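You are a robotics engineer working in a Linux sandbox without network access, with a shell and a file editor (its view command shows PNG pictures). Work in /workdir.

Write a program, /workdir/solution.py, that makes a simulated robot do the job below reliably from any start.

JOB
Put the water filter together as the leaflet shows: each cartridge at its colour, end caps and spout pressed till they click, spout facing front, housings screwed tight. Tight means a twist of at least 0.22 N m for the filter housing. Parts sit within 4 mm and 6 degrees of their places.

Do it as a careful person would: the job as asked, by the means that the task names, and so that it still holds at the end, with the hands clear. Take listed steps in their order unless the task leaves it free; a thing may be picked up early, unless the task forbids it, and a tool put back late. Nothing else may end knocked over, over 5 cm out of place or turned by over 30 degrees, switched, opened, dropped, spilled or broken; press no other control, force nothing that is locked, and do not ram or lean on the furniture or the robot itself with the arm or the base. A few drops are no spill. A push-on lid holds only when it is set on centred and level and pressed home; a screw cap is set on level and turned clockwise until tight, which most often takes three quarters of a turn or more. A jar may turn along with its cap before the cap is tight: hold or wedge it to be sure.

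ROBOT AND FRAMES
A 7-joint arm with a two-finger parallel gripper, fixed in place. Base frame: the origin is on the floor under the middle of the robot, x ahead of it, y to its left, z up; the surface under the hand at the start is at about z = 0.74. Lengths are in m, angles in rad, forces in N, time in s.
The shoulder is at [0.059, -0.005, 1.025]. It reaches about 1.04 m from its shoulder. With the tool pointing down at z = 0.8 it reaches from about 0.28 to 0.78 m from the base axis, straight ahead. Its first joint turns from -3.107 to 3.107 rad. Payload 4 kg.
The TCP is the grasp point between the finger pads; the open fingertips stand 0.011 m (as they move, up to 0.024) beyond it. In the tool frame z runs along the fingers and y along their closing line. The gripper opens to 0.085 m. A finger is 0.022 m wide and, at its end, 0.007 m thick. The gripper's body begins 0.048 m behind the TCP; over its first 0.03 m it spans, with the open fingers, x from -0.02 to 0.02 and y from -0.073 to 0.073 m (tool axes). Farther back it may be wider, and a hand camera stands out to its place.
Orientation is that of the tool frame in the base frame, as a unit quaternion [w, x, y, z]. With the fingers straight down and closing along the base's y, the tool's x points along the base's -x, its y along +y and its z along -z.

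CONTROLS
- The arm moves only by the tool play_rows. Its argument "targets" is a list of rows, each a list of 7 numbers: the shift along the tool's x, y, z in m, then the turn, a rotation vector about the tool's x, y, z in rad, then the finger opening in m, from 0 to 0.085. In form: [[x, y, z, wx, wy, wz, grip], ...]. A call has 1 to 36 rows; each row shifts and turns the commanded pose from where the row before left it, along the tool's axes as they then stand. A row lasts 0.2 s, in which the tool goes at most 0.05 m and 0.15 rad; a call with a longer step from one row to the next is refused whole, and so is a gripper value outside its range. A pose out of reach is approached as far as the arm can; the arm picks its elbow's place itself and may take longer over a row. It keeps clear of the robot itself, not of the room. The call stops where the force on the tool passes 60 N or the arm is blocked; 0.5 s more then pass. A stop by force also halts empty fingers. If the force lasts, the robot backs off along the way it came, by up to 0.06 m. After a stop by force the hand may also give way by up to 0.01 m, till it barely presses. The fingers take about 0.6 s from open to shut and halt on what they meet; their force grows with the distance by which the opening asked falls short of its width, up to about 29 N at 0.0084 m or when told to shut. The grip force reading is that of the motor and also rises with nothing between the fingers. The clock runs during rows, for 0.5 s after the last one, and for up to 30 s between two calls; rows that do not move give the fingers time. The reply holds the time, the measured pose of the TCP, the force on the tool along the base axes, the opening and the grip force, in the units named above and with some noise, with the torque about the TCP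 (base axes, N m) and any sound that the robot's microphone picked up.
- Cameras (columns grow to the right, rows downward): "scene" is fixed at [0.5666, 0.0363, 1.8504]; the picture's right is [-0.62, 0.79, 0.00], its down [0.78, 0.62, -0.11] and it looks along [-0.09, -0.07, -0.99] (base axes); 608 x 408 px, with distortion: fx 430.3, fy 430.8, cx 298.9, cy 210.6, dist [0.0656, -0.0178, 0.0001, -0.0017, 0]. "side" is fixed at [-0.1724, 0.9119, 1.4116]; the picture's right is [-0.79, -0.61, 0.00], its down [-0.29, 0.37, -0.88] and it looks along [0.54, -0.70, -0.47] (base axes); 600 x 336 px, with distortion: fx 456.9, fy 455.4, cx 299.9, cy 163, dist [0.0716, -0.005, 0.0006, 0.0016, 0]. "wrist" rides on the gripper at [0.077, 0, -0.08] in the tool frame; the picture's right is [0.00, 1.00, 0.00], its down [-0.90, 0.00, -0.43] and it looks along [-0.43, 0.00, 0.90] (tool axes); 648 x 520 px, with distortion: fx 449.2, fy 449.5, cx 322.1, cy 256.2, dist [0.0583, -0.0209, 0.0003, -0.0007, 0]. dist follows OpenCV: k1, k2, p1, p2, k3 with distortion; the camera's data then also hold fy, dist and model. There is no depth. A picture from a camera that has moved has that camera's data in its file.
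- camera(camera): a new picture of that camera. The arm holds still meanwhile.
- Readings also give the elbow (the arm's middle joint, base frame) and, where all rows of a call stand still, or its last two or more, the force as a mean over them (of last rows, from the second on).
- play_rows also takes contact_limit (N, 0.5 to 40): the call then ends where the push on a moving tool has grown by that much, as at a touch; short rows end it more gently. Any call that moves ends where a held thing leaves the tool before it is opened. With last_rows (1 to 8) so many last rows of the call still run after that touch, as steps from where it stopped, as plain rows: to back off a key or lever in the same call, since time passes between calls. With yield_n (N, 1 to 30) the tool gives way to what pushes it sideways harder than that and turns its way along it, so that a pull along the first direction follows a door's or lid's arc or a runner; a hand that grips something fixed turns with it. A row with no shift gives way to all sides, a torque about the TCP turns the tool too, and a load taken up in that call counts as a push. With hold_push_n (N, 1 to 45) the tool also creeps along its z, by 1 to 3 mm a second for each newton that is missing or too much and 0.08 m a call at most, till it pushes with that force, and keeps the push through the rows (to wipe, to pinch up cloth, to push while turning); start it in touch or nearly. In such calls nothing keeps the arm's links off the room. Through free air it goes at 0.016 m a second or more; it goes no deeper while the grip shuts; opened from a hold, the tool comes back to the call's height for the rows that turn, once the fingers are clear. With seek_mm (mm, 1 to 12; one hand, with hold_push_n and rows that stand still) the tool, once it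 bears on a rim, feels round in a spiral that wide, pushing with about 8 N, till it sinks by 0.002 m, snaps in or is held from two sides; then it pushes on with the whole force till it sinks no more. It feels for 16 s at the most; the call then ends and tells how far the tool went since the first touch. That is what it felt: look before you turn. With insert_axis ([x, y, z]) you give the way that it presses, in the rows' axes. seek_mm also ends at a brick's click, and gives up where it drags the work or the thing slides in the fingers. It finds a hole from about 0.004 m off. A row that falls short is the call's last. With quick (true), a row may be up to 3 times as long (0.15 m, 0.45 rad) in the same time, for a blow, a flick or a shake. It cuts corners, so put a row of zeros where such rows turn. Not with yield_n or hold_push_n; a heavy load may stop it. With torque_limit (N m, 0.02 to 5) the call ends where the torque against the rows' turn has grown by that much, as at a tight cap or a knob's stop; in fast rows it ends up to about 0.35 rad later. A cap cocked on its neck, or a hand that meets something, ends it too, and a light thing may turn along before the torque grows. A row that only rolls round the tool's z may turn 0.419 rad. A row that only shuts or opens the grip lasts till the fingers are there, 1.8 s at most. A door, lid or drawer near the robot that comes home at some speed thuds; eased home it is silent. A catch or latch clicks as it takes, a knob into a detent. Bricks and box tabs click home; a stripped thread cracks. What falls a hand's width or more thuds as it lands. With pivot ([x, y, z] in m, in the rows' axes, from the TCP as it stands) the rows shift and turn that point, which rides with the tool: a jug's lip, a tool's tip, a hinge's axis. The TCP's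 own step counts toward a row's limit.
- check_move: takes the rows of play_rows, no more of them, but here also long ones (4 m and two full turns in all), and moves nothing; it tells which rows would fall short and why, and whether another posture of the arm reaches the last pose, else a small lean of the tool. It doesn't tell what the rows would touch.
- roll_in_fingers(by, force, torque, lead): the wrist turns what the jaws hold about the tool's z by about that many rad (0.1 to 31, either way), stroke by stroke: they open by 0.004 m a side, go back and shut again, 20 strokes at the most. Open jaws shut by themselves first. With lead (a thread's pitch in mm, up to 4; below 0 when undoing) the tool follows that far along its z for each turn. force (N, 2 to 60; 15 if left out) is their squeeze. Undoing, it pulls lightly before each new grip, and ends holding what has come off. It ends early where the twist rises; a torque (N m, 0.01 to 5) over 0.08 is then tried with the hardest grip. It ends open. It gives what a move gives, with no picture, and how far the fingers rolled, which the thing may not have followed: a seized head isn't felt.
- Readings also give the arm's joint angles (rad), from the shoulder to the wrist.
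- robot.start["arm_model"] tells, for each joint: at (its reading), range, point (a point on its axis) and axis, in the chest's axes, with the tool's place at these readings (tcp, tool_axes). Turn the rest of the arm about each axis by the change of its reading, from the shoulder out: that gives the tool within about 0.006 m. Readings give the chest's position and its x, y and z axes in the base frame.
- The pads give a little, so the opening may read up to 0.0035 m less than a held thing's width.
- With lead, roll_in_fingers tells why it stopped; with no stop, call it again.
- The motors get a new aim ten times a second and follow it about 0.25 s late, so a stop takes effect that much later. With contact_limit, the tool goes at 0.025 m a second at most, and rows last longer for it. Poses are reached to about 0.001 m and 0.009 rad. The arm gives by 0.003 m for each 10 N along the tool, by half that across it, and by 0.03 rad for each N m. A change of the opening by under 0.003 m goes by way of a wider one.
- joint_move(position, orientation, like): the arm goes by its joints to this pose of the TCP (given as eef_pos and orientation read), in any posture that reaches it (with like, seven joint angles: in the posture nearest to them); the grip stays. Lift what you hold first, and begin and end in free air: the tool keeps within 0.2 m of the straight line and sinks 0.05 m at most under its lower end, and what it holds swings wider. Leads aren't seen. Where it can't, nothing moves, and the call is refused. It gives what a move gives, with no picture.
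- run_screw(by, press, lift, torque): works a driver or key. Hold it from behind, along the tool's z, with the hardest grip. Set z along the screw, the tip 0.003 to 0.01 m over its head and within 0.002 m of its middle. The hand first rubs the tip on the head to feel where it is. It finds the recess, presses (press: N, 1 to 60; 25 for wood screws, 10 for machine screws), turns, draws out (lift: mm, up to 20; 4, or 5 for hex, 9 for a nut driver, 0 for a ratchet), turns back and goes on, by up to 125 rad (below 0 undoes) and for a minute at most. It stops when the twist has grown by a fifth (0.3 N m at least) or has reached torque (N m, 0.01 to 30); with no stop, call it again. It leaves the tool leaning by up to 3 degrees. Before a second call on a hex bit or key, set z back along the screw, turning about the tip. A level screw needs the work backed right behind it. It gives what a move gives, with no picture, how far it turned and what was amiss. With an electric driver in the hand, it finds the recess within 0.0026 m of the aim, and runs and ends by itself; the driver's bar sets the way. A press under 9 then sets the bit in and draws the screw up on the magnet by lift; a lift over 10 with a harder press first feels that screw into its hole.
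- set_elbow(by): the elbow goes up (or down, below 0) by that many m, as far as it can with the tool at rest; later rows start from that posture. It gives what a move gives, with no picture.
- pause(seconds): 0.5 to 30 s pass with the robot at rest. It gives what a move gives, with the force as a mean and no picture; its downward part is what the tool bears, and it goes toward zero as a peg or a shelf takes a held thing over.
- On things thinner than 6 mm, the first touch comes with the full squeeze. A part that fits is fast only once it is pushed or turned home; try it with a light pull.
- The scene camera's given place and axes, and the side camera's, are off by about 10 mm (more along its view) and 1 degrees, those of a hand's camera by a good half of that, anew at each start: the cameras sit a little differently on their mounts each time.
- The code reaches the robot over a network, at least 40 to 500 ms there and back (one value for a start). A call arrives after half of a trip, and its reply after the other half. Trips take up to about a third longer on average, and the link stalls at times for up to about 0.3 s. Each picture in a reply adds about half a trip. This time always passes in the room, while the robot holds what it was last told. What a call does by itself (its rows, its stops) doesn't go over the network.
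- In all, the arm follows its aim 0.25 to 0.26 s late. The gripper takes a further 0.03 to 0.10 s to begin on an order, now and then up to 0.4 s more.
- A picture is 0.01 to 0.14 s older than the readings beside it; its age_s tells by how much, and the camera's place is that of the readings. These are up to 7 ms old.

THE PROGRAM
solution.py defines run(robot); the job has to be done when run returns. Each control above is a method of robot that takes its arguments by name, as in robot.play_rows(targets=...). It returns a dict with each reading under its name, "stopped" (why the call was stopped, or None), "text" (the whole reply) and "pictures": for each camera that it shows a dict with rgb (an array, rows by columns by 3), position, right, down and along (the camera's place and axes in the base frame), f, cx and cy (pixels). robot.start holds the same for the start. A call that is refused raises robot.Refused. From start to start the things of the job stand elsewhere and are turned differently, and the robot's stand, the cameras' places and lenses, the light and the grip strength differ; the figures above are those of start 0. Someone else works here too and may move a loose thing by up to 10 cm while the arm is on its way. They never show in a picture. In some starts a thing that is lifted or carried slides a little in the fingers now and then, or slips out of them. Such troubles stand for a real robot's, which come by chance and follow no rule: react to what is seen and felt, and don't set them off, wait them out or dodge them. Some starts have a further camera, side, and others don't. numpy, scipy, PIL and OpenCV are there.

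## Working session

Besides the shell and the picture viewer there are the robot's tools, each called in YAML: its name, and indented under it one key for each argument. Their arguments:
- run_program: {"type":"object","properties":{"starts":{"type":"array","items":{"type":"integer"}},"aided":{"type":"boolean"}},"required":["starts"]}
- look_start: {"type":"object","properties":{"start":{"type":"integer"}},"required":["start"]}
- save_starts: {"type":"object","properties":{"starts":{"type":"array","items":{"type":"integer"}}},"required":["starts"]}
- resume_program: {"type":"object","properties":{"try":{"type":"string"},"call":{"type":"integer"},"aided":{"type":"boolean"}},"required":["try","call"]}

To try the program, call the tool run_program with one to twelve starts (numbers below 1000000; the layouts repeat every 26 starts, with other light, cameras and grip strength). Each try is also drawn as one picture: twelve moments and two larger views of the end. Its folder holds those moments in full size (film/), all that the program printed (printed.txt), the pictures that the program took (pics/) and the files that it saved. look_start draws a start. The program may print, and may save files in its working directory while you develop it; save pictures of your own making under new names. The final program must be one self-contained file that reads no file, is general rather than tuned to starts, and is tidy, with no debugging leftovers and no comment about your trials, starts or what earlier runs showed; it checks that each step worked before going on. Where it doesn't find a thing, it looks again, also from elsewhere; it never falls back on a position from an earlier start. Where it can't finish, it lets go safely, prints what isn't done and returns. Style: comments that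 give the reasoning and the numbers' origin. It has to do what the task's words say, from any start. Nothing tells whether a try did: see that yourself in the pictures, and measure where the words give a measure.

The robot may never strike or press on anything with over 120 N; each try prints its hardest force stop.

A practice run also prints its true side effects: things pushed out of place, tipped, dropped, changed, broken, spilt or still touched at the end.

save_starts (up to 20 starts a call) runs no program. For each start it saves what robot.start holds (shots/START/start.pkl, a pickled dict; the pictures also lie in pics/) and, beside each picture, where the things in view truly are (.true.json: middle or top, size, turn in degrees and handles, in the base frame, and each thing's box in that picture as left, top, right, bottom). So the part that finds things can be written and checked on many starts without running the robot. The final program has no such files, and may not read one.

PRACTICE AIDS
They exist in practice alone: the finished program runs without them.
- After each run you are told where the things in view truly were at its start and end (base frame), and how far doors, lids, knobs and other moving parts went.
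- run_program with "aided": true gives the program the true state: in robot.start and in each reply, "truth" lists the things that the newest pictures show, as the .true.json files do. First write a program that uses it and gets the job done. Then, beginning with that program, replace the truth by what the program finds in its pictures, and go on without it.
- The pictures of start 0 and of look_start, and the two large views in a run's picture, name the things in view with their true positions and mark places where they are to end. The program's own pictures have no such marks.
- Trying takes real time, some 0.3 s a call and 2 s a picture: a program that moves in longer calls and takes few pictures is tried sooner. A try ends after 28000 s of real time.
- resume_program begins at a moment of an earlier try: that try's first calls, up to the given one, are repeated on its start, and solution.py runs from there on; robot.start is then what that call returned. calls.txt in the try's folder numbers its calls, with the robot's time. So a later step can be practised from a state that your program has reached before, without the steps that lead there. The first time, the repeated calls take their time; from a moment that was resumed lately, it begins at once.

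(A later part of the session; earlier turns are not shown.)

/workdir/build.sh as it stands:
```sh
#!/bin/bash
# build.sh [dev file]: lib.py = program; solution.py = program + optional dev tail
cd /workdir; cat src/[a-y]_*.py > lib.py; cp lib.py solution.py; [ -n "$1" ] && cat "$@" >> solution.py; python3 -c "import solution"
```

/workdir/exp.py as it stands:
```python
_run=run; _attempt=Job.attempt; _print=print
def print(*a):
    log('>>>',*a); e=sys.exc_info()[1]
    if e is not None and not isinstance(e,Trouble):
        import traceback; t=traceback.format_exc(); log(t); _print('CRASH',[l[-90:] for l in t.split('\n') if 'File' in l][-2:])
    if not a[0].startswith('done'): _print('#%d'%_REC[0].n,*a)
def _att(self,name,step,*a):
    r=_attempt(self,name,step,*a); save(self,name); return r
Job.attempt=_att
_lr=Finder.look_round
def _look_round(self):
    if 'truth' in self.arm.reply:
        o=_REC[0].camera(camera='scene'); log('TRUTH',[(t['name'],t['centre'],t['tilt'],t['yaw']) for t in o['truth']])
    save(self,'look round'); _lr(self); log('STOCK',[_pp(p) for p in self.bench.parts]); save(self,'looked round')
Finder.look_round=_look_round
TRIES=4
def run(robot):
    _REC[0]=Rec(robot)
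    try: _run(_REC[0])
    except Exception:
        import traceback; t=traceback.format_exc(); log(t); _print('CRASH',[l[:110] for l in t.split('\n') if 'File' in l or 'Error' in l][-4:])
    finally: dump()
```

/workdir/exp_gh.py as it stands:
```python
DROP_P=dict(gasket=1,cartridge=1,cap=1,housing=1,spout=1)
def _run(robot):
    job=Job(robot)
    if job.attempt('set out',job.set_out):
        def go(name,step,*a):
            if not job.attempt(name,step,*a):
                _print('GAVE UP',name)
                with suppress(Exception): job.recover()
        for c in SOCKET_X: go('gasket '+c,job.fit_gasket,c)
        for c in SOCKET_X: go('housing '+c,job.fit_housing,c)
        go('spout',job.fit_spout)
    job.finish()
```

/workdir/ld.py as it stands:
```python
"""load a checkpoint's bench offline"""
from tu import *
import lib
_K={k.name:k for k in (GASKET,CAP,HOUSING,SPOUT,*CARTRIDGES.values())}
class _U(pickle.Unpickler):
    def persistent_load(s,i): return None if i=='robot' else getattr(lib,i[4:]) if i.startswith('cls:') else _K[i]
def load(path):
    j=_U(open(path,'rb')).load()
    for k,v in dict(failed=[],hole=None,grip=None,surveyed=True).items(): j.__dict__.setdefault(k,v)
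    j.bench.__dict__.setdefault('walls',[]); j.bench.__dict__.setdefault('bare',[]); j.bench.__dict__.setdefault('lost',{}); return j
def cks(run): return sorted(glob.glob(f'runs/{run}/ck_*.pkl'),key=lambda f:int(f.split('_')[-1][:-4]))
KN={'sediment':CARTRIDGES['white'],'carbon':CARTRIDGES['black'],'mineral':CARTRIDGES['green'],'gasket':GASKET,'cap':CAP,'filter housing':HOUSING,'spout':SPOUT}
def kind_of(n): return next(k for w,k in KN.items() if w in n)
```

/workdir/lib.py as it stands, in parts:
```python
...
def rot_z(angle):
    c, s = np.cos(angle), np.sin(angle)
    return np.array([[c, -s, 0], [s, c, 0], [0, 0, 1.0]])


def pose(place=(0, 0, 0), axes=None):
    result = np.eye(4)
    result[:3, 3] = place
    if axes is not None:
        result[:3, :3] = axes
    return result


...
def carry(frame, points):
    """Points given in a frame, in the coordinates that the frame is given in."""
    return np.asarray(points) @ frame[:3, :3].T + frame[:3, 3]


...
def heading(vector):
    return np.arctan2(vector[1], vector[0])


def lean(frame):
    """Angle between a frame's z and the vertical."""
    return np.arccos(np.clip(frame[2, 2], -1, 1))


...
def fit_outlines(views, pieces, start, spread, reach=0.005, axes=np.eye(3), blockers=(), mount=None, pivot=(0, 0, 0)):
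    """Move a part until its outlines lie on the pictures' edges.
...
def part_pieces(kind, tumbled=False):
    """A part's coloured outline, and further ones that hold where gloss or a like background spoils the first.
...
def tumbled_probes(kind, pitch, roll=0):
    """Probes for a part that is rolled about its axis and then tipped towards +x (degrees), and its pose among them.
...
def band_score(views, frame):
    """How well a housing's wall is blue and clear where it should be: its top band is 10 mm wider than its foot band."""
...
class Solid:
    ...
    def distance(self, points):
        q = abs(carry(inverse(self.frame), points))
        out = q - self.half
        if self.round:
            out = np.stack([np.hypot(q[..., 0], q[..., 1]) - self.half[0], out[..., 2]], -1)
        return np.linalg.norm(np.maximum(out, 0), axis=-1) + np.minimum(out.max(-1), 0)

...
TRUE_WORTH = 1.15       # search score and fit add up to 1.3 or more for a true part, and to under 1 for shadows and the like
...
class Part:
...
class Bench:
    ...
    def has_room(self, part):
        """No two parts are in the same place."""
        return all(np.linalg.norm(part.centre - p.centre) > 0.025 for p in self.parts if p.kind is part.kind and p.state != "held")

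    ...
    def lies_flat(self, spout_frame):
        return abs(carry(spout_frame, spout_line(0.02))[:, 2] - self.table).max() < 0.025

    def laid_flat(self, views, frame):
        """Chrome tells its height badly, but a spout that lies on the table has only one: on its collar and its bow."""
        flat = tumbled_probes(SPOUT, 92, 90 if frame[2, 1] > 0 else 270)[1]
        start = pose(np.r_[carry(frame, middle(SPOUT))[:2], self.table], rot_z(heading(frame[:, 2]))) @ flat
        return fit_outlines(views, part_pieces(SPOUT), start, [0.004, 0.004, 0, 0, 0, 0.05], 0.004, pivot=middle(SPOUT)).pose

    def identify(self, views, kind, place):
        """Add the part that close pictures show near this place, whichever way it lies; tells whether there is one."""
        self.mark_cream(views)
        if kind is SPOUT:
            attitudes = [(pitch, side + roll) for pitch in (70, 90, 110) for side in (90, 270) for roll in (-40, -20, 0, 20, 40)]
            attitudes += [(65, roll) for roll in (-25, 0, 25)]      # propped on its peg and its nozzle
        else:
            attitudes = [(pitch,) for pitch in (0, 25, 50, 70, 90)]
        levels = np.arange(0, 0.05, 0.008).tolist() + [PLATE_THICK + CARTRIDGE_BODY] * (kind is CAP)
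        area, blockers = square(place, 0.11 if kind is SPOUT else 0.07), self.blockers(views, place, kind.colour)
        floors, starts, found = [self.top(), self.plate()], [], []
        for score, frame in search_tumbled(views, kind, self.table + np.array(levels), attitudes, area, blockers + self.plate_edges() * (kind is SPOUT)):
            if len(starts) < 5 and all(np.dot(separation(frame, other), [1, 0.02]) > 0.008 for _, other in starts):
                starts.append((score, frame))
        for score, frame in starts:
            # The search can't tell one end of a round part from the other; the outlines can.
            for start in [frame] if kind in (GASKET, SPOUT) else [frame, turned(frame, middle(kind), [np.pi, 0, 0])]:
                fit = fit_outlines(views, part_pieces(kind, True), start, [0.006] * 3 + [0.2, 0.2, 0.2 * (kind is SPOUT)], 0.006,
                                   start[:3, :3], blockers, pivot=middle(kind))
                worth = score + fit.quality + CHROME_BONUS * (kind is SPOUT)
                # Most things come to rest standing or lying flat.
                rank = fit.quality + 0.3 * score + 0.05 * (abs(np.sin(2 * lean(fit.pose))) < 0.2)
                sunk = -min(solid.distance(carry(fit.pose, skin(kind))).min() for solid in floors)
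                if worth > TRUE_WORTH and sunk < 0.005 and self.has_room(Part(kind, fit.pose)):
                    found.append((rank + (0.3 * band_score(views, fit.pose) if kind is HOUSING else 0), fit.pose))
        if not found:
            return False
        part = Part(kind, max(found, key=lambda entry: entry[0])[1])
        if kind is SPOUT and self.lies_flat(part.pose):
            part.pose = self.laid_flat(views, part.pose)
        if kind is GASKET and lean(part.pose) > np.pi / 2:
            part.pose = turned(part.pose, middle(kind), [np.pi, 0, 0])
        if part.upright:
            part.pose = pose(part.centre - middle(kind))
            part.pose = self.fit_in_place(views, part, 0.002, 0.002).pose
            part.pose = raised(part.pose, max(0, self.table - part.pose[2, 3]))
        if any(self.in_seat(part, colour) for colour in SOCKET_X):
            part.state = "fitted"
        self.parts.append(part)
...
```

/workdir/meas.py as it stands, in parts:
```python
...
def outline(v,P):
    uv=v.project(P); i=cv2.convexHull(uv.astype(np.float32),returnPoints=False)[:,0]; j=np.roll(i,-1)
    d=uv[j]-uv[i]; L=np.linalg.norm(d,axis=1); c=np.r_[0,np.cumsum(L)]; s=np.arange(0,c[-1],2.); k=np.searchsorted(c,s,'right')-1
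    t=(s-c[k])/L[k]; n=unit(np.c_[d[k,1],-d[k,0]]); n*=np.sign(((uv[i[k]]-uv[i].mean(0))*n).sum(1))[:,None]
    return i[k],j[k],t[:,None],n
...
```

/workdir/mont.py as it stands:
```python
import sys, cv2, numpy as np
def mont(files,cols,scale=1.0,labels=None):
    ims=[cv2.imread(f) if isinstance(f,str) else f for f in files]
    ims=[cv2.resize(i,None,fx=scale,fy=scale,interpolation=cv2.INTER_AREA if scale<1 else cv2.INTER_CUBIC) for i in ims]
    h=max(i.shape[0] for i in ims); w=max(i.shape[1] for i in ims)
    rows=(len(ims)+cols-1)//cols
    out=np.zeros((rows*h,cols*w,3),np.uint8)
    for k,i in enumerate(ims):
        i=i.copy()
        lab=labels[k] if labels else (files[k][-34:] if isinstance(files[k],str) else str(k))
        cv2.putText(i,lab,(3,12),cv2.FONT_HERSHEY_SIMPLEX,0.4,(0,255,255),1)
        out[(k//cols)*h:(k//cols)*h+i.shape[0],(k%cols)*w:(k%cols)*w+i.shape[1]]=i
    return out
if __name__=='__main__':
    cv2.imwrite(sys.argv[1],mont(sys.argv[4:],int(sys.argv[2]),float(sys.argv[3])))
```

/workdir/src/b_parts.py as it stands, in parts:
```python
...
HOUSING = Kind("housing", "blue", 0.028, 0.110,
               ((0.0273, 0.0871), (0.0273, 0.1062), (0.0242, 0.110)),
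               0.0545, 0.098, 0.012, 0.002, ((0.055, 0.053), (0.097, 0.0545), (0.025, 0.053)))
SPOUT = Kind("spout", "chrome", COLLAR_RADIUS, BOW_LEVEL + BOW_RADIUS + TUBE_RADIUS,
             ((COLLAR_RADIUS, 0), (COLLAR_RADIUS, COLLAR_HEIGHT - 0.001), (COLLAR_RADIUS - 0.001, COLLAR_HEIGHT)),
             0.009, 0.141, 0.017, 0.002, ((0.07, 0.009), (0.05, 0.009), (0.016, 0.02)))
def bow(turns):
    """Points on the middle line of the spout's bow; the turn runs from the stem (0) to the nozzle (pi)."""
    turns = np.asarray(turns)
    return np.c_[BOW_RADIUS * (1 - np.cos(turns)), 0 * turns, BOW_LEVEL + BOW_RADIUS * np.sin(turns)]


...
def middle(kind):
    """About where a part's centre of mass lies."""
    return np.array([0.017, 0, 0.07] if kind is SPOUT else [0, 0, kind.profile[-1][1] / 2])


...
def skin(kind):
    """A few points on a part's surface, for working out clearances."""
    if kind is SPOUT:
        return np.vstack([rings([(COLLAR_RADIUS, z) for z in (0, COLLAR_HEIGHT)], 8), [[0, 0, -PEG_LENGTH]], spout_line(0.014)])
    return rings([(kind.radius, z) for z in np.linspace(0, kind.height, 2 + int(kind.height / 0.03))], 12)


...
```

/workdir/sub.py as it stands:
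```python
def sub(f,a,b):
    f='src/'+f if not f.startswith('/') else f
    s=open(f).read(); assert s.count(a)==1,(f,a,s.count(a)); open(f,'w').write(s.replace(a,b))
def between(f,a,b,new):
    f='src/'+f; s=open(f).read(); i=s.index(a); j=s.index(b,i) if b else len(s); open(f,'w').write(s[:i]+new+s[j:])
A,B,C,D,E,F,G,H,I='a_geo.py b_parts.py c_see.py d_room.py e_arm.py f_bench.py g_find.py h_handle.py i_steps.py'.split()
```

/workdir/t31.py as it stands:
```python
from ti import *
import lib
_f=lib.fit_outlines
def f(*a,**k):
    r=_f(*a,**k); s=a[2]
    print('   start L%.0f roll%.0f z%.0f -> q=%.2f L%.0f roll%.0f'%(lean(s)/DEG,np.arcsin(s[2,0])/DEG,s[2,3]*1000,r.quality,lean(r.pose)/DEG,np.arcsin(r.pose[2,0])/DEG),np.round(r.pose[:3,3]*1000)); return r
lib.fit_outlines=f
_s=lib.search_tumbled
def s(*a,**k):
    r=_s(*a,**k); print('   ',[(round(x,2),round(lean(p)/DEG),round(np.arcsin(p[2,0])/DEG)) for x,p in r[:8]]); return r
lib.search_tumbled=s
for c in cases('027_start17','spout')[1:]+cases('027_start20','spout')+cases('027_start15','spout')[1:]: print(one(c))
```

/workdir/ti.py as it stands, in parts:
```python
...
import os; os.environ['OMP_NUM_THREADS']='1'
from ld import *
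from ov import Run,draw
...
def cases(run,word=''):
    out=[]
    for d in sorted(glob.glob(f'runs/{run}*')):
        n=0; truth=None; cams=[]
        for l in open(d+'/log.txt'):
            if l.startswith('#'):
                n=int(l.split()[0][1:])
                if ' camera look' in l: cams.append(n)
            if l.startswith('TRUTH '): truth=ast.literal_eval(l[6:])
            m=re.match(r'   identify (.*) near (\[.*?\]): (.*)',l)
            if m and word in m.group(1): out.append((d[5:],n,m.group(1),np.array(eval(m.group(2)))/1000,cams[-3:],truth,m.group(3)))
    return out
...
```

```bash
cd /workdir; sed -i 's/^from ld import \*/from ld import *\nfrom ld import _K/' ti.py; python3 t31.py
```

```text
    [(0.88, 90, 0), (0.79, 90, -20), (0.71, 90, 20), (0.69, 110, 0), (0.68, 90, 0), (0.64, 90, 20), (0.63, 90, 40), (0.61, 110, 0)]
   start L90 roll-0 z749 -> q=0.35 L91 roll3 [ 328. -508.  748.]
   start L90 roll-20 z760 -> q=0.35 L91 roll3 [ 328. -508.  748.]
   start L90 roll20 z749 -> q=0.57 L93 roll57 [ 328. -508.  754.]
   start L110 roll-0 z790 -> q=0.33 L95 roll3 [ 330. -509.  755.]
   start L90 roll-0 z757 -> q=0.31 L94 roll-1 [ 327. -506.  753.]
027_start17 #214 spout c=[379.0, -460.0, 774.0] L93 roll57 err=[-351.0, -31.0, 26.0] trueL=92
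    [(0.78, 90, 0), (0.64, 90, -20), (0.63, 90, 20), (0.62, 90, 40), (0.56, 90, 0), (0.55, 90, 20), (0.55, 90, 20), (0.52, 90, 0)]
   start L90 roll-0 z750 -> q=0.33 L91 roll-2 [ 615. -362.  747.]
   start L90 roll-20 z760 -> q=0.34 L91 roll-1 [ 615. -362.  747.]
   start L90 roll20 z749 -> q=0.34 L91 roll-1 [ 615. -362.  747.]
   start L90 roll40 z750 -> q=0.30 L94 roll51 [ 625. -356.  756.]
   start L90 roll-0 z758 -> q=0.35 L93 roll-4 [ 614. -361.  753.]
   start L92 roll-0 z751 -> q=0.25 L92 roll-0 [ 616. -361.  751.]
027_start20 #91 spout c=[559.0, -407.0, 748.0] L92 roll-0 err=[2.0, 1.0, 0.0] trueL=92
    [(0.56, 90, -20), (0.55, 70, 0), (0.55, 70, 37), (0.55, 70, -19), (0.54, 70, 37), (0.54, 70, 19), (0.53, 70, 0), (0.53, 70, -19)]
   start L90 roll-20 z792 -> q=0.37 L73 roll-67 [ 623. -276.  771.]
   start L70 roll0 z765 -> q=0.51 L76 roll38 [ 625. -277.  777.]
   start L70 roll37 z765 -> q=0.28 L75 roll42 [ 624. -276.  771.]
   start L70 roll-19 z773 -> q=0.37 L76 roll70 [ 626. -277.  776.]
   start L70 roll37 z765 -> q=0.35 L76 roll74 [ 626. -277.  776.]
027_start15 #90 spout c=[568.0, -246.0, 810.0] L76 roll38 err=[17.0, 26.0, 45.0] trueL=74
```

```bash
cd /workdir; cat > e2.py <<'EOF'
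from sub import *
between(F,'''                # Most things come to rest''','''        if not found:''','''                # Most things come to rest standing or lying flat. On chrome, a streak is easily taken for the outline.
                rank = score + 0.3 * fit.quality if kind is SPOUT else fit.quality + 0.3 * score
                rank += 0.05 * (abs(np.sin(2 * lean(fit.pose))) < 0.2) + (0.3 * band_score(views, fit.pose) if kind is HOUSING else 0)
                sunk = -min(solid.distance(carry(fit.pose, skin(kind))).min() for solid in floors)
                if worth > TRUE_WORTH and sunk < 0.005 and self.has_room(Part(kind, fit.pose)):
                    found.append((rank, fit.pose))
''')
EOF
python3 e2.py; ./build.sh; for r in 024 026 027; do python3 ti.py $r spout; done
```

```text
024_start12 #78 spout c=[484.0, -297.0, 748.0] L92 roll-0 err=[2.0, 1.0, -0.0] trueL=92
024_start12 #126 spout c=[483.0, -297.0, 748.0] L92 roll-0 err=[1.0, 1.0, -0.0] trueL=92
024_start12 #175 spout c=[484.0, -297.0, 748.0] L92 roll-0 err=[2.0, 1.0, -0.0] trueL=92
024_start15 #82 spout c=[558.0, -386.0, 748.0] L92 roll-0 err=[2.0, -1.0, 0.0] trueL=92
024_start15 #130 spout c=[558.0, -386.0, 748.0] L92 roll-0 err=[2.0, -1.0, 0.0] trueL=92
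024_start15 #178 spout c=[558.0, -386.0, 748.0] L92 roll-0 err=[2.0, -1.0, 0.0] trueL=92
024_start3 #82 spout c=[581.0, -392.0, 760.0] L62 roll-60 err=[2.0, -0.0, 3.0] trueL=64
024_start3 #91 spout NOT FOUND; true ('filter spout', [0.579, -0.392, 0.757], 64, -93.0)
024_start3 #100 spout NOT FOUND; true ('filter spout', [0.579, -0.392, 0.757], 64, -93.0)
024_start3 #109 spout NOT FOUND; true ('filter spout', [0.579, -0.392, 0.757], 64, -93.0)
024_start3 #154 spout c=[581.0, -390.0, 754.0] L67 roll-67 err=[2.0, 2.0, -3.0] trueL=64
024_start3 #197 spout c=[581.0, -390.0, 755.0] L67 roll-67 err=[2.0, 2.0, -2.0] trueL=64
024_start5 #80 spout c=[559.0, -302.0, 748.0] L92 roll0 err=[-0.0, 1.0, 0.0] trueL=92
024_start5 #129 spout c=[559.0, -301.0, 748.0] L92 roll0 err=[0.0, 2.0, 0.0] trueL=92
024_start5 #177 spout c=[559.0, -302.0, 748.0] L92 roll0 err=[0.0, 1.0, 0.0] trueL=92
024_start9 #81 spout c=[614.0, -396.0, 748.0] L92 roll-0 err=[0.0, 1.0, 0.0] trueL=92
026_start10 #614 spout c=[484.0, -279.0, 748.0] L92 roll-0 err=[1.0, -1.0, 0.0] trueL=92
026_start15 #1025 spout c=[551.0, -289.0, 760.0] L105 roll-0 err=[1.0, 1.0, -3.0] trueL=103
026_start20 #464 spout NOT FOUND; true ('filter spout', [0.498, -0.523, 0.748], 92, -20.0)
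026_start20 #473 spout NOT FOUND; true ('filter spout', [0.498, -0.523, 0.748], 92, -20.0)
026_start20 #482 spout c=[514.0, -528.0, 766.0] L94 roll32 err=[16.0, -5.0, 18.0] trueL=92
026_start20 #515 spout c=[469.0, -329.0, 748.0] L92 roll0 err=[-29.0, 194.0, 0.0] trueL=92
026_start5 #795 spout c=[499.0, -126.0, 751.0] L78 roll-27 err=[2.0, 1.0, 0.0] trueL=78
026_start5 #828 spout c=[385.0, -279.0, 748.0] L92 roll-0 err=[-112.0, -152.0, -3.0] trueL=78
026_start9 #613 spout c=[626.0, -311.0, 748.0] L92 roll-0 err=[-2.0, -0.0, 0.0] trueL=92
026_start9 #647 spout c=[557.0, -235.0, 748.0] L92 roll-0 err=[-71.0, 76.0, 0.0] trueL=92
027_start1 #79 spout c=[697.0, -274.0, 757.0] L92 roll24 err=[2.0, 2.0, 9.0] trueL=92
027_start1 #113 spout c=[429.0, -433.0, 748.0] L92 roll-0 err=[-266.0, -157.0, 0.0] trueL=92
027_start10 #87 spout c=[461.0, -178.0, 748.0] L92 roll-0 err=[-1.0, -1.0, 0.0] trueL=92
027_start10 #118 spout c=[337.0, -329.0, 748.0] L92 roll-0 err=[-125.0, -152.0, 0.0] trueL=92
027_start13 #84 spout c=[474.0, -384.0, 748.0] L92 roll-0 err=[1.0, 1.0, 0.0] trueL=92
027_start15 #79 spout NOT FOUND; true ('filter spout', [0.551, -0.272, 0.765], 74, -95.0)
027_start15 #90 spout c=[568.0, -246.0, 810.0] L76 roll38 err=[17.0, 26.0, 45.0] trueL=74
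027_start17 #81 spout c=[730.0, -428.0, 748.0] L92 roll-0 err=[0.0, 1.0, -0.0] trueL=92
027_start17 #214 spout c=[373.0, -449.0, 748.0] L92 roll-0 err=[-357.0, -20.0, -0.0] trueL=92
027_start20 #91 spout c=[559.0, -407.0, 748.0] L92 roll-0 err=[2.0, 1.0, 0.0] trueL=92
027_start21 #79 spout c=[684.0, -224.0, 748.0] L92 roll-0 err=[-1.0, -1.0, 0.0] trueL=92
027_start21 #110 spout c=[627.0, -396.0, 748.0] L92 roll-0 err=[-58.0, -173.0, 0.0] trueL=92
027_start24 #82 spout c=[442.0, -33.0, 762.0] L94 roll38 err=[0.0, -0.0, -3.0] trueL=93
027_start5 #78 spout c=[569.0, -153.0, 764.0] L94 roll45 err=[-0.0, 1.0, -3.0] trueL=93
027_start8 #82 spout c=[656.0, -200.0, 748.0] L92 roll-0 err=[1.0, -0.0, 0.0] trueL=92
```

```bash
cd /workdir; cat > e2.py <<'EOF'
from sub import *
between(F,'''    def laid_flat(self''','''    def identify(self''','''    def fit_tumbled(self, views, kind, start, blockers):
        """Chrome tells its height badly, but a spout that lies on the table has only one: on its collar and its bow."""
        if kind is not SPOUT or not self.lies_flat(start):
            fit = fit_outlines(views, part_pieces(kind, True), start, [0.006] * 3 + [0.2, 0.2, 0.2 * (kind is SPOUT)], 0.006,
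                               start[:3, :3], blockers, pivot=middle(kind))
            if kind is not SPOUT or not self.lies_flat(fit.pose):
                return fit
            start = fit.pose
        flat = tumbled_probes(SPOUT, 92, 90 if start[2, 1] > 0 else 270)[1]
        start = pose(np.r_[carry(start, middle(SPOUT))[:2], self.table], rot_z(heading(start[:, 2]))) @ flat
        return fit_outlines(views, part_pieces(SPOUT), start, [0.004, 0.004, 0, 0, 0, 0.05], 0.004, blockers=blockers, pivot=middle(SPOUT))

''')
sub(F,'''                fit = fit_outlines(views, part_pieces(kind, True), start, [0.006] * 3 + [0.2, 0.2, 0.2 * (kind is SPOUT)], 0.006,
                                   start[:3, :3], blockers, pivot=middle(kind))
''','''                fit = self.fit_tumbled(views, kind, start, blockers)
''')
sub(F,'''        if kind is SPOUT and self.lies_flat(part.pose):
            part.pose = self.laid_flat(views, part.pose)
''','')
EOF
python3 e2.py; ./build.sh; sed -i "s/^for c in cases.*/for c in cases('026_start20','spout')[:3]+cases('027_start1\/','spout')[:1]: print(one(c))/" t31.py; sed -i "s#glob.glob(f'runs/{run}\*')#glob.glob(f'runs/{run}*' if run[-1]!='/' else 'runs/'+run[:-1])#" ti.py; python3 t31.py
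```

```text
    [(0.84, 90, 0), (0.76, 90, 20), (0.73, 90, 20), (0.71, 90, 0), (0.7, 90, -20), (0.67, 110, 19), (0.65, 90, 40), (0.64, 90, 40)]
   start L92 roll0 z751 -> q=0.25 L92 roll0 [ 562. -559.  751.]
   start L90 roll20 z749 -> q=0.36 L87 roll-16 [ 566. -557.  743.]
   start L92 roll0 z751 -> q=0.30 L92 roll0 [ 564. -555.  751.]
   start L90 roll20 z757 -> q=0.31 L93 roll-16 [ 562. -554.  753.]
   start L92 roll0 z751 -> q=0.30 L92 roll0 [ 564. -555.  751.]
   start L92 roll0 z751 -> q=0.24 L92 roll0 [ 569. -554.  751.]
   start L92 roll0 z751 -> q=0.25 L92 roll0 [ 562. -559.  751.]
026_start20 #464 spout c=[498.0, -525.0, 748.0] L92 roll0 err=[-0.0, -2.0, 0.0] trueL=92
    [(0.55, 65, -55), (0.47, 65, -55), (0.47, 90, -40), (0.47, 90, -40), (0.46, 90, -20), (0.43, 90, 20), (0.43, 90, -20), (0.43, 65, -55)]
   start L65 roll-55 z796 -> q=0.22 L72 roll-60 [ 609. -814.  807.]
   start L65 roll-55 z788 -> q=0.20 L67 roll-56 [ 601. -817.  781.]
   start L90 roll-40 z826 -> q=0.16 L86 roll-43 [ 534. -797.  819.]
   start L90 roll-40 z826 -> q=0.21 L92 roll-30 [ 548. -796.  830.]
   start L92 roll-0 z751 -> q=0.12 L92 roll-0 [ 586. -824.  751.]
026_start20 #473 spout NOT FOUND; true ('filter spout', [0.498, -0.523, 0.748], 92, -20.0)
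    [(0.68, 90, 0), (0.62, 90, 0), (0.62, 90, 20), (0.62, 90, 0), (0.62, 90, 20), (0.61, 90, 40), (0.6, 90, 20), (0.59, 90, 40)]
   start L92 roll0 z751 -> q=0.14 L92 roll0 [ 580. -560.  751.]
   start L92 roll0 z751 -> q=0.16 L92 roll0 [ 574. -560.  751.]
   start L90 roll20 z749 -> q=0.22 L92 roll-72 [ 580. -556.  753.]
   start L92 roll-0 z751 -> q=0.15 L92 roll-0 [ 580. -557.  751.]
   start L90 roll20 z749 -> q=0.27 L86 roll-2 [ 568. -558.  742.]
   start L92 roll0 z751 -> q=0.24 L92 roll0 [ 569. -555.  751.]
026_start20 #482 spout c=[504.0, -523.0, 748.0] L92 roll0 err=[6.0, -0.0, 0.0] trueL=92
    [(0.97, 90, 0), (0.84, 90, 20), (0.79, 90, 20), (0.78, 90, 40), (0.75, 90, -20), (0.75, 90, 0), (0.73, 110, 19), (0.71, 90, 40)]
   start L92 roll-0 z751 -> q=0.30 L92 roll-0 [ 764. -298.  751.]
   start L90 roll20 z749 -> q=0.27 L92 roll24 [ 766. -298.  748.]
   start L90 roll20 z757 -> q=0.27 L90 roll-29 [ 765. -298.  749.]
   start L92 roll-0 z751 -> q=0.29 L92 roll-0 [ 764. -298.  751.]
   start L90 roll40 z750 -> q=0.34 L92 roll5 [ 766. -297.  748.]
   start L92 roll-0 z751 -> q=0.29 L92 roll-0 [ 764. -298.  751.]
   start L92 roll-0 z751 -> q=0.26 L92 roll-0 [ 766. -296.  751.]
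027_start1 #79 spout c=[695.0, -277.0, 748.0] L92 roll-0 err=[-0.0, -1.0, 0.0] trueL=92
```

```bash
cd /workdir; sed -i '1s/.*/DROP_P=dict(gasket=.4,cartridge=1,cap=1,housing=.6,spout=1)/' exp_gh.py; sed -i 's/^SEED=1/SEED=2/' exp_drop.py; sed -i 's/^TRIES=4/TRIES=5/' exp.py; sed -i 's/rng.\].randint(1,20)/rng'"'"'].randint(1,30)/' exp_drop.py; grep -n randint exp_drop.py | cut -c1-200; ./build.sh dev.py exp.py exp_drop.py exp_gh.py; python3 -c "import solution"
```

```text
23:        if _INJ['rng'].random()<DROP_P[kind.name.split()[-1]]: _INJ['rows']=_INJ['rng'].randint(1,30); _INJ['w']=self.arm.width
```

run_program:
  starts: [5,10,15,20,13,17,24,14]
  aided: true

```text
start 5: the program ran to its end; ended at 2734 s after 1237 calls; force stops 0; side effects: none; picture: runs/028_start5/film.png
truly, at the start (base frame, m): water filter base middle [0.479, -0.006, 0.763], turned 150.0 degrees; housing gasket middle [0.451, 0.404, 0.758], turned -102.0 degrees; sediment cartridge middle [0.711, 0.24, 0.786], turned -102.0 degrees; housing gasket middle [0.434, 0.321, 0.758], turned -102.0 degrees; carbon cartridge middle [0.789, 0.421, 0.786], turned -91.0 degrees; housing gasket middle [0.417, 0.238, 0.758], turned -102.0 degrees; mineral cartridge middle [0.551, 0.169, 0.786], turned -71.0 degrees; cartridge end cap middle [0.649, 0.411, 0.747], turned -53.0 degrees; filter housing middle [0.426, -0.199, 0.795], turned -60.0 degrees; cartridge end cap middle [0.653, 0.329, 0.747], turned -29.0 degrees; filter housing middle [0.419, -0.312, 0.795], turned 32.0 degrees; cartridge end cap middle [0.542, 0.266, 0.747], turned -66.0 degrees; filter housing middle [0.698, -0.234, 0.795], turned -83.0 degrees; filter spout middle [0.608, -0.42, 0.831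], turned -91.0 degrees; gasket rest middle [0.434, 0.321, 0.748], turned -102.0 degrees
truly, at the end (base frame, m): water filter base middle [0.48, -0.006, 0.763], turned 150.0 degrees; housing gasket middle [0.415, 0.032, 0.77], turned 14.0 degrees; sediment cartridge middle [0.711, 0.24, 0.786], turned -102.0 degrees; housing gasket middle [0.651, 0.104, 0.742], turned 176.0 degrees; carbon cartridge middle [0.789, 0.421, 0.786], turned -91.0 degrees; housing gasket middle [0.567, -0.055, 0.77], turned -117.0 degrees; mineral cartridge middle [0.551, 0.169, 0.786], turned -71.0 degrees; cartridge end cap middle [0.649, 0.411, 0.747], turned -53.0 degrees; filter housing middle [0.567, -0.055, 0.828], turned -43.0 degrees; cartridge end cap middle [0.653, 0.329, 0.747], turned -29.0 degrees; filter housing middle [0.49, -0.012, 0.828], turned 79.0 degrees; cartridge end cap middle [0.542, 0.266, 0.747], turned -66.0 degrees; filter housing middle [0.414, 0.032, 0.828], turned 63.0 degrees; filter spout middle [0.483, -0.024, 0.83], turned 150.0 degrees; gasket rest middle [0.434, 0.321, 0.748], turned -102.0 degrees
#137 gasket black: the hand can't set the gasket down as it holds it
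#171 gasket black: the hand can't set the gasket down as it holds it
#203 gasket black: the hand can't set the gasket down as it holds it
#235 gasket black: the hand can't set the gasket down as it holds it
GAVE UP gasket black
#249 gasket green: the hand can't set the gasket down as it holds it
#721 spout: no spout was found
#850 spout: no spout was found
#979 spout: no spout was found
#1106 spout: no spout was found
GAVE UP spout

start 10: the program ran to its end; ended at 1018 s after 451 calls; force stops 0; side effects: none; picture: runs/028_start10/film.png
truly, at the start (base frame, m): water filter base middle [0.448, 0.158, 0.763], turned -143.0 degrees; housing gasket middle [0.497, 0.556, 0.758], turned -96.0 degrees; sediment cartridge middle [0.698, 0.315, 0.786], turned -34.0 degrees; housing gasket middle [0.488, 0.472, 0.758], turned -96.0 degrees; carbon cartridge middle [0.722, 0.485, 0.786], turned -78.0 degrees; housing gasket middle [0.478, 0.387, 0.758], turned -96.0 degrees; mineral cartridge middle [0.77, 0.315, 0.786], turned -71.0 degrees; cartridge end cap middle [0.655, 0.459, 0.747], turned -105.0 degrees; filter housing middle [0.403, -0.09, 0.795], turned -86.0 degrees; cartridge end cap middle [0.583, 0.428, 0.747], turned -119.0 degrees; filter housing middle [0.51, -0.115, 0.795], turned -61.0 degrees; cartridge end cap middle [0.617, 0.374, 0.747], turned -67.0 degrees; filter housing middle [0.666, -0.046, 0.795], turned -106.0 degrees; filter spout middle [0.532, -0.319, 0.831], turned -85.0 degrees; gasket rest middle [0.488, 0.472, 0.748], turned -96.0 degrees
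truly, at the end (base frame, m): water filter base middle [0.448, 0.158, 0.763], turned -144.0 degrees; housing gasket middle [0.387, 0.113, 0.77], turned -8.0 degrees; sediment cartridge middle [0.698, 0.315, 0.786], turned -34.0 degrees; housing gasket middle [0.457, 0.165, 0.77], turned -90.0 degrees; carbon cartridge middle [0.722, 0.485, 0.786], turned -78.0 degrees; housing gasket middle [0.529, 0.217, 0.77], turned 8.0 degrees; mineral cartridge middle [0.77, 0.315, 0.786], turned -71.0 degrees; cartridge end cap middle [0.655, 0.459, 0.747], turned -105.0 degrees; filter housing middle [0.529, 0.217, 0.828], turned -63.0 degrees; cartridge end cap middle [0.583, 0.428, 0.747], turned -119.0 degrees; filter housing middle [0.458, 0.165, 0.828], turned -35.0 degrees; cartridge end cap middle [0.617, 0.374, 0.747], turned -67.0 degrees; filter housing middle [0.387, 0.113, 0.828], turned -88.0 degrees; filter spout middle [0.317, 0.096, 0.854], turned -144.0 degrees

start 15: the program ran to its end; ended at 1083 s after 473 calls; force stops 0; side effects: filter spout is still touched; picture: runs/028_start15/film.png
truly, at the start (base frame, m): water filter base middle [0.549, 0.136, 0.763], turned 87.0 degrees; housing gasket middle [0.409, 0.553, 0.758], turned -63.0 degrees; sediment cartridge middle [0.796, 0.393, 0.786], turned 162.0 degrees; housing gasket middle [0.447, 0.477, 0.758], turned -63.0 degrees; carbon cartridge middle [0.717, 0.513, 0.786], turned -72.0 degrees; housing gasket middle [0.486, 0.402, 0.758], turned -63.0 degrees; mineral cartridge middle [0.679, 0.322, 0.786], turned -60.0 degrees; cartridge end cap middle [0.581, 0.531, 0.747], turned -94.0 degrees; filter housing middle [0.439, -0.116, 0.795], turned -64.0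 degrees; cartridge end cap middle [0.603, 0.445, 0.747], turned -60.0 degrees; filter housing middle [0.516, -0.23, 0.795], turned -87.0 degrees; cartridge end cap middle [0.574, 0.387, 0.747], turned -57.0 degrees; filter housing middle [0.619, -0.146, 0.795], turned -83.0 degrees; filter spout middle [0.608, -0.282, 0.831], turned -93.0 degrees; gasket rest middle [0.447, 0.477, 0.748], turned -63.0 degrees
truly, at the end (base frame, m): water filter base middle [0.551, 0.134, 0.763], turned 85.0 degrees; housing gasket middle [0.557, 0.21, 0.77], turned -82.0 degrees; sediment cartridge middle [0.796, 0.393, 0.786], turned 162.0 degrees; housing gasket middle [0.55, 0.122, 0.77], turned -37.0 degrees; carbon cartridge middle [0.717, 0.513, 0.786], turned -72.0 degrees; housing gasket middle [0.542, 0.035, 0.77], turned -83.0 degrees; mineral cartridge middle [0.679, 0.322, 0.786], turned -60.0 degrees; cartridge end cap middle [0.581, 0.531, 0.747], turned -94.0 degrees; filter housing middle [0.542, 0.035, 0.828], turned -64.0 degrees; cartridge end cap middle [0.603, 0.445, 0.747], turned -60.0 degrees; filter housing middle [0.55, 0.122, 0.828], turned -68.0 degrees; cartridge end cap middle [0.574, 0.387, 0.747], turned -57.0 degrees; filter housing middle [0.557, 0.21, 0.828], turned -152.0 degrees; filter spout middle [0.31, -0.373, 1.041], turned 170.0 degrees
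#283 housing green: a move was stopped: stopped in row 10: the held thing left the tool; the commanded pose is now the measured one
#449 spout: joint_move was refused: it found no way there; nothing moved
#452 spout: joint_move was refused: it found no way there; nothing moved
#455 spout: joint_move was refused: it found no way there; nothing moved
#458 spout: joint_move was refused: it found no way there; nothing moved
GAVE UP spout
#464 on leaving: joint_move was refused: it found no way there; nothing moved
#466 on leaving: a pose was out of the arm's reach
#467 on leaving: a pose was out of the arm's reach

start 20: the program ran to its end; ended at 969 s after 425 calls; force stops 0; side effects: none; picture: runs/028_start20/film.png
truly, at the start (base frame, m): water filter base middle [0.522, -0.054, 0.763], turned -1.0 degrees; housing gasket middle [0.454, 0.3, 0.758], turned -96.0 degrees; sediment cartridge middle [0.789, 0.152, 0.786], turned -78.0 degrees; housing gasket middle [0.445, 0.216, 0.758], turned -96.0 degrees; carbon cartridge middle [0.787, 0.345, 0.786], turned -82.0 degrees; housing gasket middle [0.436, 0.131, 0.758], turned -96.0 degrees; mineral cartridge middle [0.703, 0.225, 0.786], turned -95.0 degrees; cartridge end cap middle [0.531, 0.367, 0.747], turned 166.0 degrees; filter housing middle [0.597, -0.191, 0.795], turned -80.0 degrees; cartridge end cap middle [0.548, 0.243, 0.747], turned -79.0 degrees; filter housing middle [0.483, -0.369, 0.795], turned -115.0 degrees; cartridge end cap middle [0.631, 0.084, 0.747], turned -127.0 degrees; filter housing middle [0.653, -0.334, 0.795], turned -73.0 degrees; filter spout middle [0.54, -0.498, 0.831], turned -111.0 degrees; spout block middle [0.554, -0.503, 0.752], turned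 -111.0 degrees; water filter leaflet middle [0.862, -0.139, 0.873], turned -103.0 degrees
truly, at the end (base frame, m): water filter base middle [0.522, -0.054, 0.763], turned -1.0 degrees; housing gasket middle [0.598, -0.056, 0.77], turned -112.0 degrees; sediment cartridge middle [0.789, 0.152, 0.786], turned -78.0 degrees; housing gasket middle [0.511, -0.054, 0.77], turned -98.0 degrees; carbon cartridge middle [0.787, 0.345, 0.786], turned -82.0 degrees; housing gasket middle [0.423, -0.052, 0.77], turned -51.0 degrees; mineral cartridge middle [0.703, 0.225, 0.786], turned -95.0 degrees; cartridge end cap middle [0.531, 0.367, 0.747], turned 166.0 degrees; filter housing middle [0.51, -0.054, 0.828], turned -65.0 degrees; cartridge end cap middle [0.548, 0.243, 0.747], turned -79.0 degrees; filter housing middle [0.422, -0.052, 0.828], turned -98.0 degrees; cartridge end cap middle [0.631, 0.084, 0.747], turned -127.0 degrees; filter housing middle [0.598, -0.056, 0.828], turned -55.0 degrees; filter spout middle [0.664, -0.085, 0.854], turned -1.0 degrees; water filter leaflet middle [0.862, -0.139, 0.873], turned -103.0 degrees; gasket rest middle [0.445, 0.216, 0.748], turned -96.0 degrees
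#65 gasket black: the gasket has slipped from its hold
#205 housing black: the housing is not where it was

start 13: the program ran to its end; ended at 1592 s after 788 calls; force stops 0; side effects: none; picture: runs/028_start13/film.png
truly, at the start (base frame, m): water filter base middle [0.561, 0.047, 0.763], turned -139.0 degrees; housing gasket middle [0.513, 0.457, 0.758], turned -112.0 degrees; sediment cartridge middle [0.685, 0.381, 0.786], turned -95.0 degrees; housing gasket middle [0.481, 0.379, 0.758], turned -112.0 degrees; carbon cartridge middle [0.813, 0.317, 0.786], turned -168.0 degrees; housing gasket middle [0.449, 0.3, 0.758], turned -112.0 degrees; mineral cartridge middle [0.675, 0.264, 0.786], turned -113.0 degrees; cartridge end cap middle [0.621, 0.451, 0.747], turned -117.0 degrees; filter housing middle [0.478, -0.18, 0.795], turned -96.0 degrees; cartridge end cap middle [0.622, 0.344, 0.747], turned -101.0 degrees; filter housing middle [0.467, -0.321, 0.795], turned -51.0 degrees; cartridge end cap middle [0.594, 0.236, 0.747], turned -85.0 degrees; filter housing middle [0.599, -0.269, 0.795], turned -92.0 degrees; filter spout middle [0.523, -0.428, 0.831], turned -89.0 degrees; spout block middle [0.537, -0.427, 0.752], turned -89.0 degrees
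truly, at the end (base frame, m): water filter base middle [0.562, 0.047, 0.763], turned -139.0 degrees; housing gasket middle [0.505, -0.004, 0.77], turned -116.0 degrees; sediment cartridge middle [0.685, 0.381, 0.786], turned -95.0 degrees; housing gasket middle [0.57, 0.055, 0.77], turned -101.0 degrees; carbon cartridge middle [0.813, 0.317, 0.786], turned -168.0 degrees; housing gasket middle [0.638, 0.112, 0.77], turned -102.0 degrees; mineral cartridge middle [0.675, 0.264, 0.786], turned -113.0 degrees; cartridge end cap middle [0.621, 0.451, 0.747], turned -117.0 degrees; filter housing middle [0.637, 0.112, 0.828], turned -75.0 degrees; cartridge end cap middle [0.622, 0.344, 0.747], turned -101.0 degrees; filter housing middle [0.571, 0.055, 0.828], turned -21.0 degrees; cartridge end cap middle [0.594, 0.236, 0.747], turned -85.0 degrees; filter housing middle [0.504, -0.003, 0.828], turned -68.0 degrees; filter spout middle [0.426, -0.26, 0.748], turned -150.0 degrees
#328 spout: the spout is not where it was
#503 spout: the spout did not go in
#629 spout: the spout did not go in
#755 spout: the spout did not go in
GAVE UP spout

start 17: the program ran to its end; ended at 1664 s after 693 calls; force stops 0; side effects: filter housing was dropped, not set down; filter housing was dropped, not set down; filter spout was dropped, not set down; picture: runs/028_start17/film.png
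truly, at the start (base frame, m): water filter base middle [0.537, -0.005, 0.763], turned 12.0 degrees; housing gasket middle [0.499, 0.408, 0.758], turned -96.0 degrees; sediment cartridge middle [0.734, 0.217, 0.786], turned -70.0 degrees; housing gasket middle [0.49, 0.324, 0.758], turned -96.0 degrees; carbon cartridge middle [0.774, 0.399, 0.786], turned -70.0 degrees; housing gasket middle [0.48, 0.239, 0.758], turned -96.0 degrees; mineral cartridge middle [0.656, 0.168, 0.786], turned -70.0 degrees; cartridge end cap middle [0.628, 0.405, 0.747], turned -55.0 degrees; filter housing middle [0.493, -0.237, 0.795], turned -65.0 degrees; cartridge end cap middle [0.688, 0.321, 0.747], turned -71.0 degrees; filter housing middle [0.51, -0.349, 0.795], turned -74.0 degrees; cartridge end cap middle [0.582, 0.264, 0.747], turned -117.0 degrees; filter housing middle [0.678, -0.22, 0.795], turned -178.0 degrees; filter spout middle [0.783, -0.321, 0.831], turned -84.0 degrees; gasket rest middle [0.49, 0.324, 0.748], turned -96.0 degrees
truly, at the end (base frame, m): water filter base middle [0.536, -0.003, 0.763], turned 11.0 degrees; housing gasket middle [0.611, 0.011, 0.77], turned -74.0 degrees; sediment cartridge middle [0.734, 0.217, 0.786], turned -70.0 degrees; housing gasket middle [0.524, -0.004, 0.77], turned -150.0 degrees; carbon cartridge middle [0.774, 0.399, 0.786], turned -70.0 degrees; housing gasket middle [0.439, -0.022, 0.77], turned -116.0 degrees; mineral cartridge middle [0.656, 0.168, 0.786], turned -70.0 degrees; cartridge end cap middle [0.628, 0.405, 0.747], turned -55.0 degrees; filter housing middle [0.438, -0.022, 0.828], turned -49.0 degrees; cartridge end cap middle [0.688, 0.321, 0.747], turned -71.0 degrees; filter housing middle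 [0.525, -0.005, 0.828], turned -47.0 degrees; cartridge end cap middle [0.582, 0.264, 0.747], turned -117.0 degrees; filter housing middle [0.611, 0.012, 0.828], turned -178.0 degrees; filter spout middle [0.681, 0.034, 0.776], turned -59.0 degrees
#170 gasket green: the gasket has slipped from its hold
#540 spout: the hand can't get at the spout
#581 spout: the hand can't get at the spout
#638 spout: the hand can't get at the spout
#677 spout: the hand can't get at the spout
GAVE UP spout

start 24: the program ran to its end; ended at 1164 s after 507 calls; force stops 0; side effects: none; picture: runs/028_start24/film.png
truly, at the start (base frame, m): water filter base middle [0.542, 0.052, 0.763], turned -172.0 degrees; housing gasket middle [0.42, 0.53, 0.758], turned -97.0 degrees; sediment cartridge middle [0.754, 0.362, 0.786], turned 147.0 degrees; housing gasket middle [0.409, 0.446, 0.758], turned -97.0 degrees; carbon cartridge middle [0.664, 0.553, 0.786], turned -117.0 degrees; housing gasket middle [0.397, 0.362, 0.758], turned -97.0 degrees; mineral cartridge middle [0.681, 0.209, 0.786], turned 91.0 degrees; cartridge end cap middle [0.537, 0.463, 0.747], turned -70.0 degrees; filter housing middle [0.44, -0.086, 0.795], turned -68.0 degrees; cartridge end cap middle [0.652, 0.462, 0.747], turned -21.0 degrees; filter housing middle [0.419, -0.181, 0.795], turned -116.0 degrees; cartridge end cap middle [0.56, 0.379, 0.747], turned -107.0 degrees; filter housing middle [0.717, -0.161, 0.795], turned -89.0 degrees; filter spout middle [0.618, -0.34, 0.831], turned -124.0 degrees; gasket rest middle [0.409, 0.446, 0.748], turned -97.0 degrees
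truly, at the end (base frame, m): water filter base middle [0.541, 0.052, 0.763], turned -172.0 degrees; housing gasket middle [0.466, 0.042, 0.77], turned 129.0 degrees; sediment cartridge middle [0.754, 0.362, 0.786], turned 147.0 degrees; housing gasket middle [0.552, 0.053, 0.77], turned -105.0 degrees; carbon cartridge middle [0.664, 0.553, 0.786], turned -117.0 degrees; housing gasket middle [0.639, 0.065, 0.77], turned -21.0 degrees; mineral cartridge middle [0.681, 0.209, 0.786], turned 91.0 degrees; cartridge end cap middle [0.537, 0.463, 0.747], turned -70.0 degrees; filter housing middle [0.64, 0.065, 0.828], turned -55.0 degrees; cartridge end cap middle [0.652, 0.462, 0.747], turned -21.0 degrees; filter housing middle [0.553, 0.053, 0.828], turned 151.0 degrees; cartridge end cap middle [0.56, 0.379, 0.747], turned -107.0 degrees; filter housing middle [0.466, 0.041, 0.828], turned -80.0 degrees; filter spout middle [0.396, 0.06, 0.854], turned -172.0 degrees

start 14: the program ran to its end; ended at 996 s after 355 calls; force stops 0; side effects: none; picture: runs/028_start14/film.png
truly, at the start (base frame, m): water filter base middle [0.474, -0.043, 0.763], turned 6.0 degrees; housing gasket middle [0.474, 0.332, 0.758], turned -90.0 degrees; sediment cartridge middle [0.659, 0.285, 0.786], turned -59.0 degrees; housing gasket middle [0.474, 0.247, 0.758], turned -90.0 degrees; carbon cartridge middle [0.757, 0.378, 0.786], turned -71.0 degrees; housing gasket middle [0.475, 0.162, 0.758], turned -90.0 degrees; mineral cartridge middle [0.734, 0.116, 0.786], turned -62.0 degrees; cartridge end cap middle [0.668, 0.406, 0.747], turned -108.0 degrees; filter housing middle [0.494, -0.242, 0.795], turned -81.0 degrees; cartridge end cap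 middle [0.558, 0.38, 0.747], turned 158.0 degrees; filter housing middle [0.446, -0.334, 0.795], turned -57.0 degrees; cartridge end cap middle [0.652, 0.175, 0.747], turned -48.0 degrees; filter housing middle [0.678, -0.284, 0.795], turned -55.0 degrees; filter spout middle [0.613, -0.42, 0.831], turned -80.0 degrees; gasket rest middle [0.474, 0.247, 0.748], turned -90.0 degrees
truly, at the end (base frame, m): water filter base middle [0.473, -0.042, 0.763], turned 5.0 degrees; housing gasket middle [0.549, -0.034, 0.77], turned -114.0 degrees; sediment cartridge middle [0.659, 0.285, 0.786], turned -59.0 degrees; housing gasket middle [0.461, -0.042, 0.77], turned -83.0 degrees; carbon cartridge middle [0.757, 0.378, 0.786], turned -71.0 degrees; housing gasket middle [0.373, -0.052, 0.77], turned -159.0 degrees; mineral cartridge middle [0.734, 0.116, 0.786], turned -62.0 degrees; cartridge end cap middle [0.668, 0.406, 0.747], turned -108.0 degrees; filter housing middle [0.373, -0.051, 0.828], turned -73.0 degrees; cartridge end cap middle [0.558, 0.38, 0.747], turned 158.0 degrees; filter housing middle [0.461, -0.043, 0.828], turned -32.0 degrees; cartridge end cap middle [0.652, 0.175, 0.747], turned -48.0 degrees; filter housing middle [0.549, -0.035, 0.828], turned -45.0 degrees; filter spout middle [0.617, -0.056, 0.854], turned 6.0 degrees; water filter leaflet middle [0.897, 0.083, 0.873], turned -92.0 degrees; gasket rest middle [0.474, 0.247, 0.748], turned -90.0 degrees
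#68 gasket black: the gasket has slipped from its hold
```

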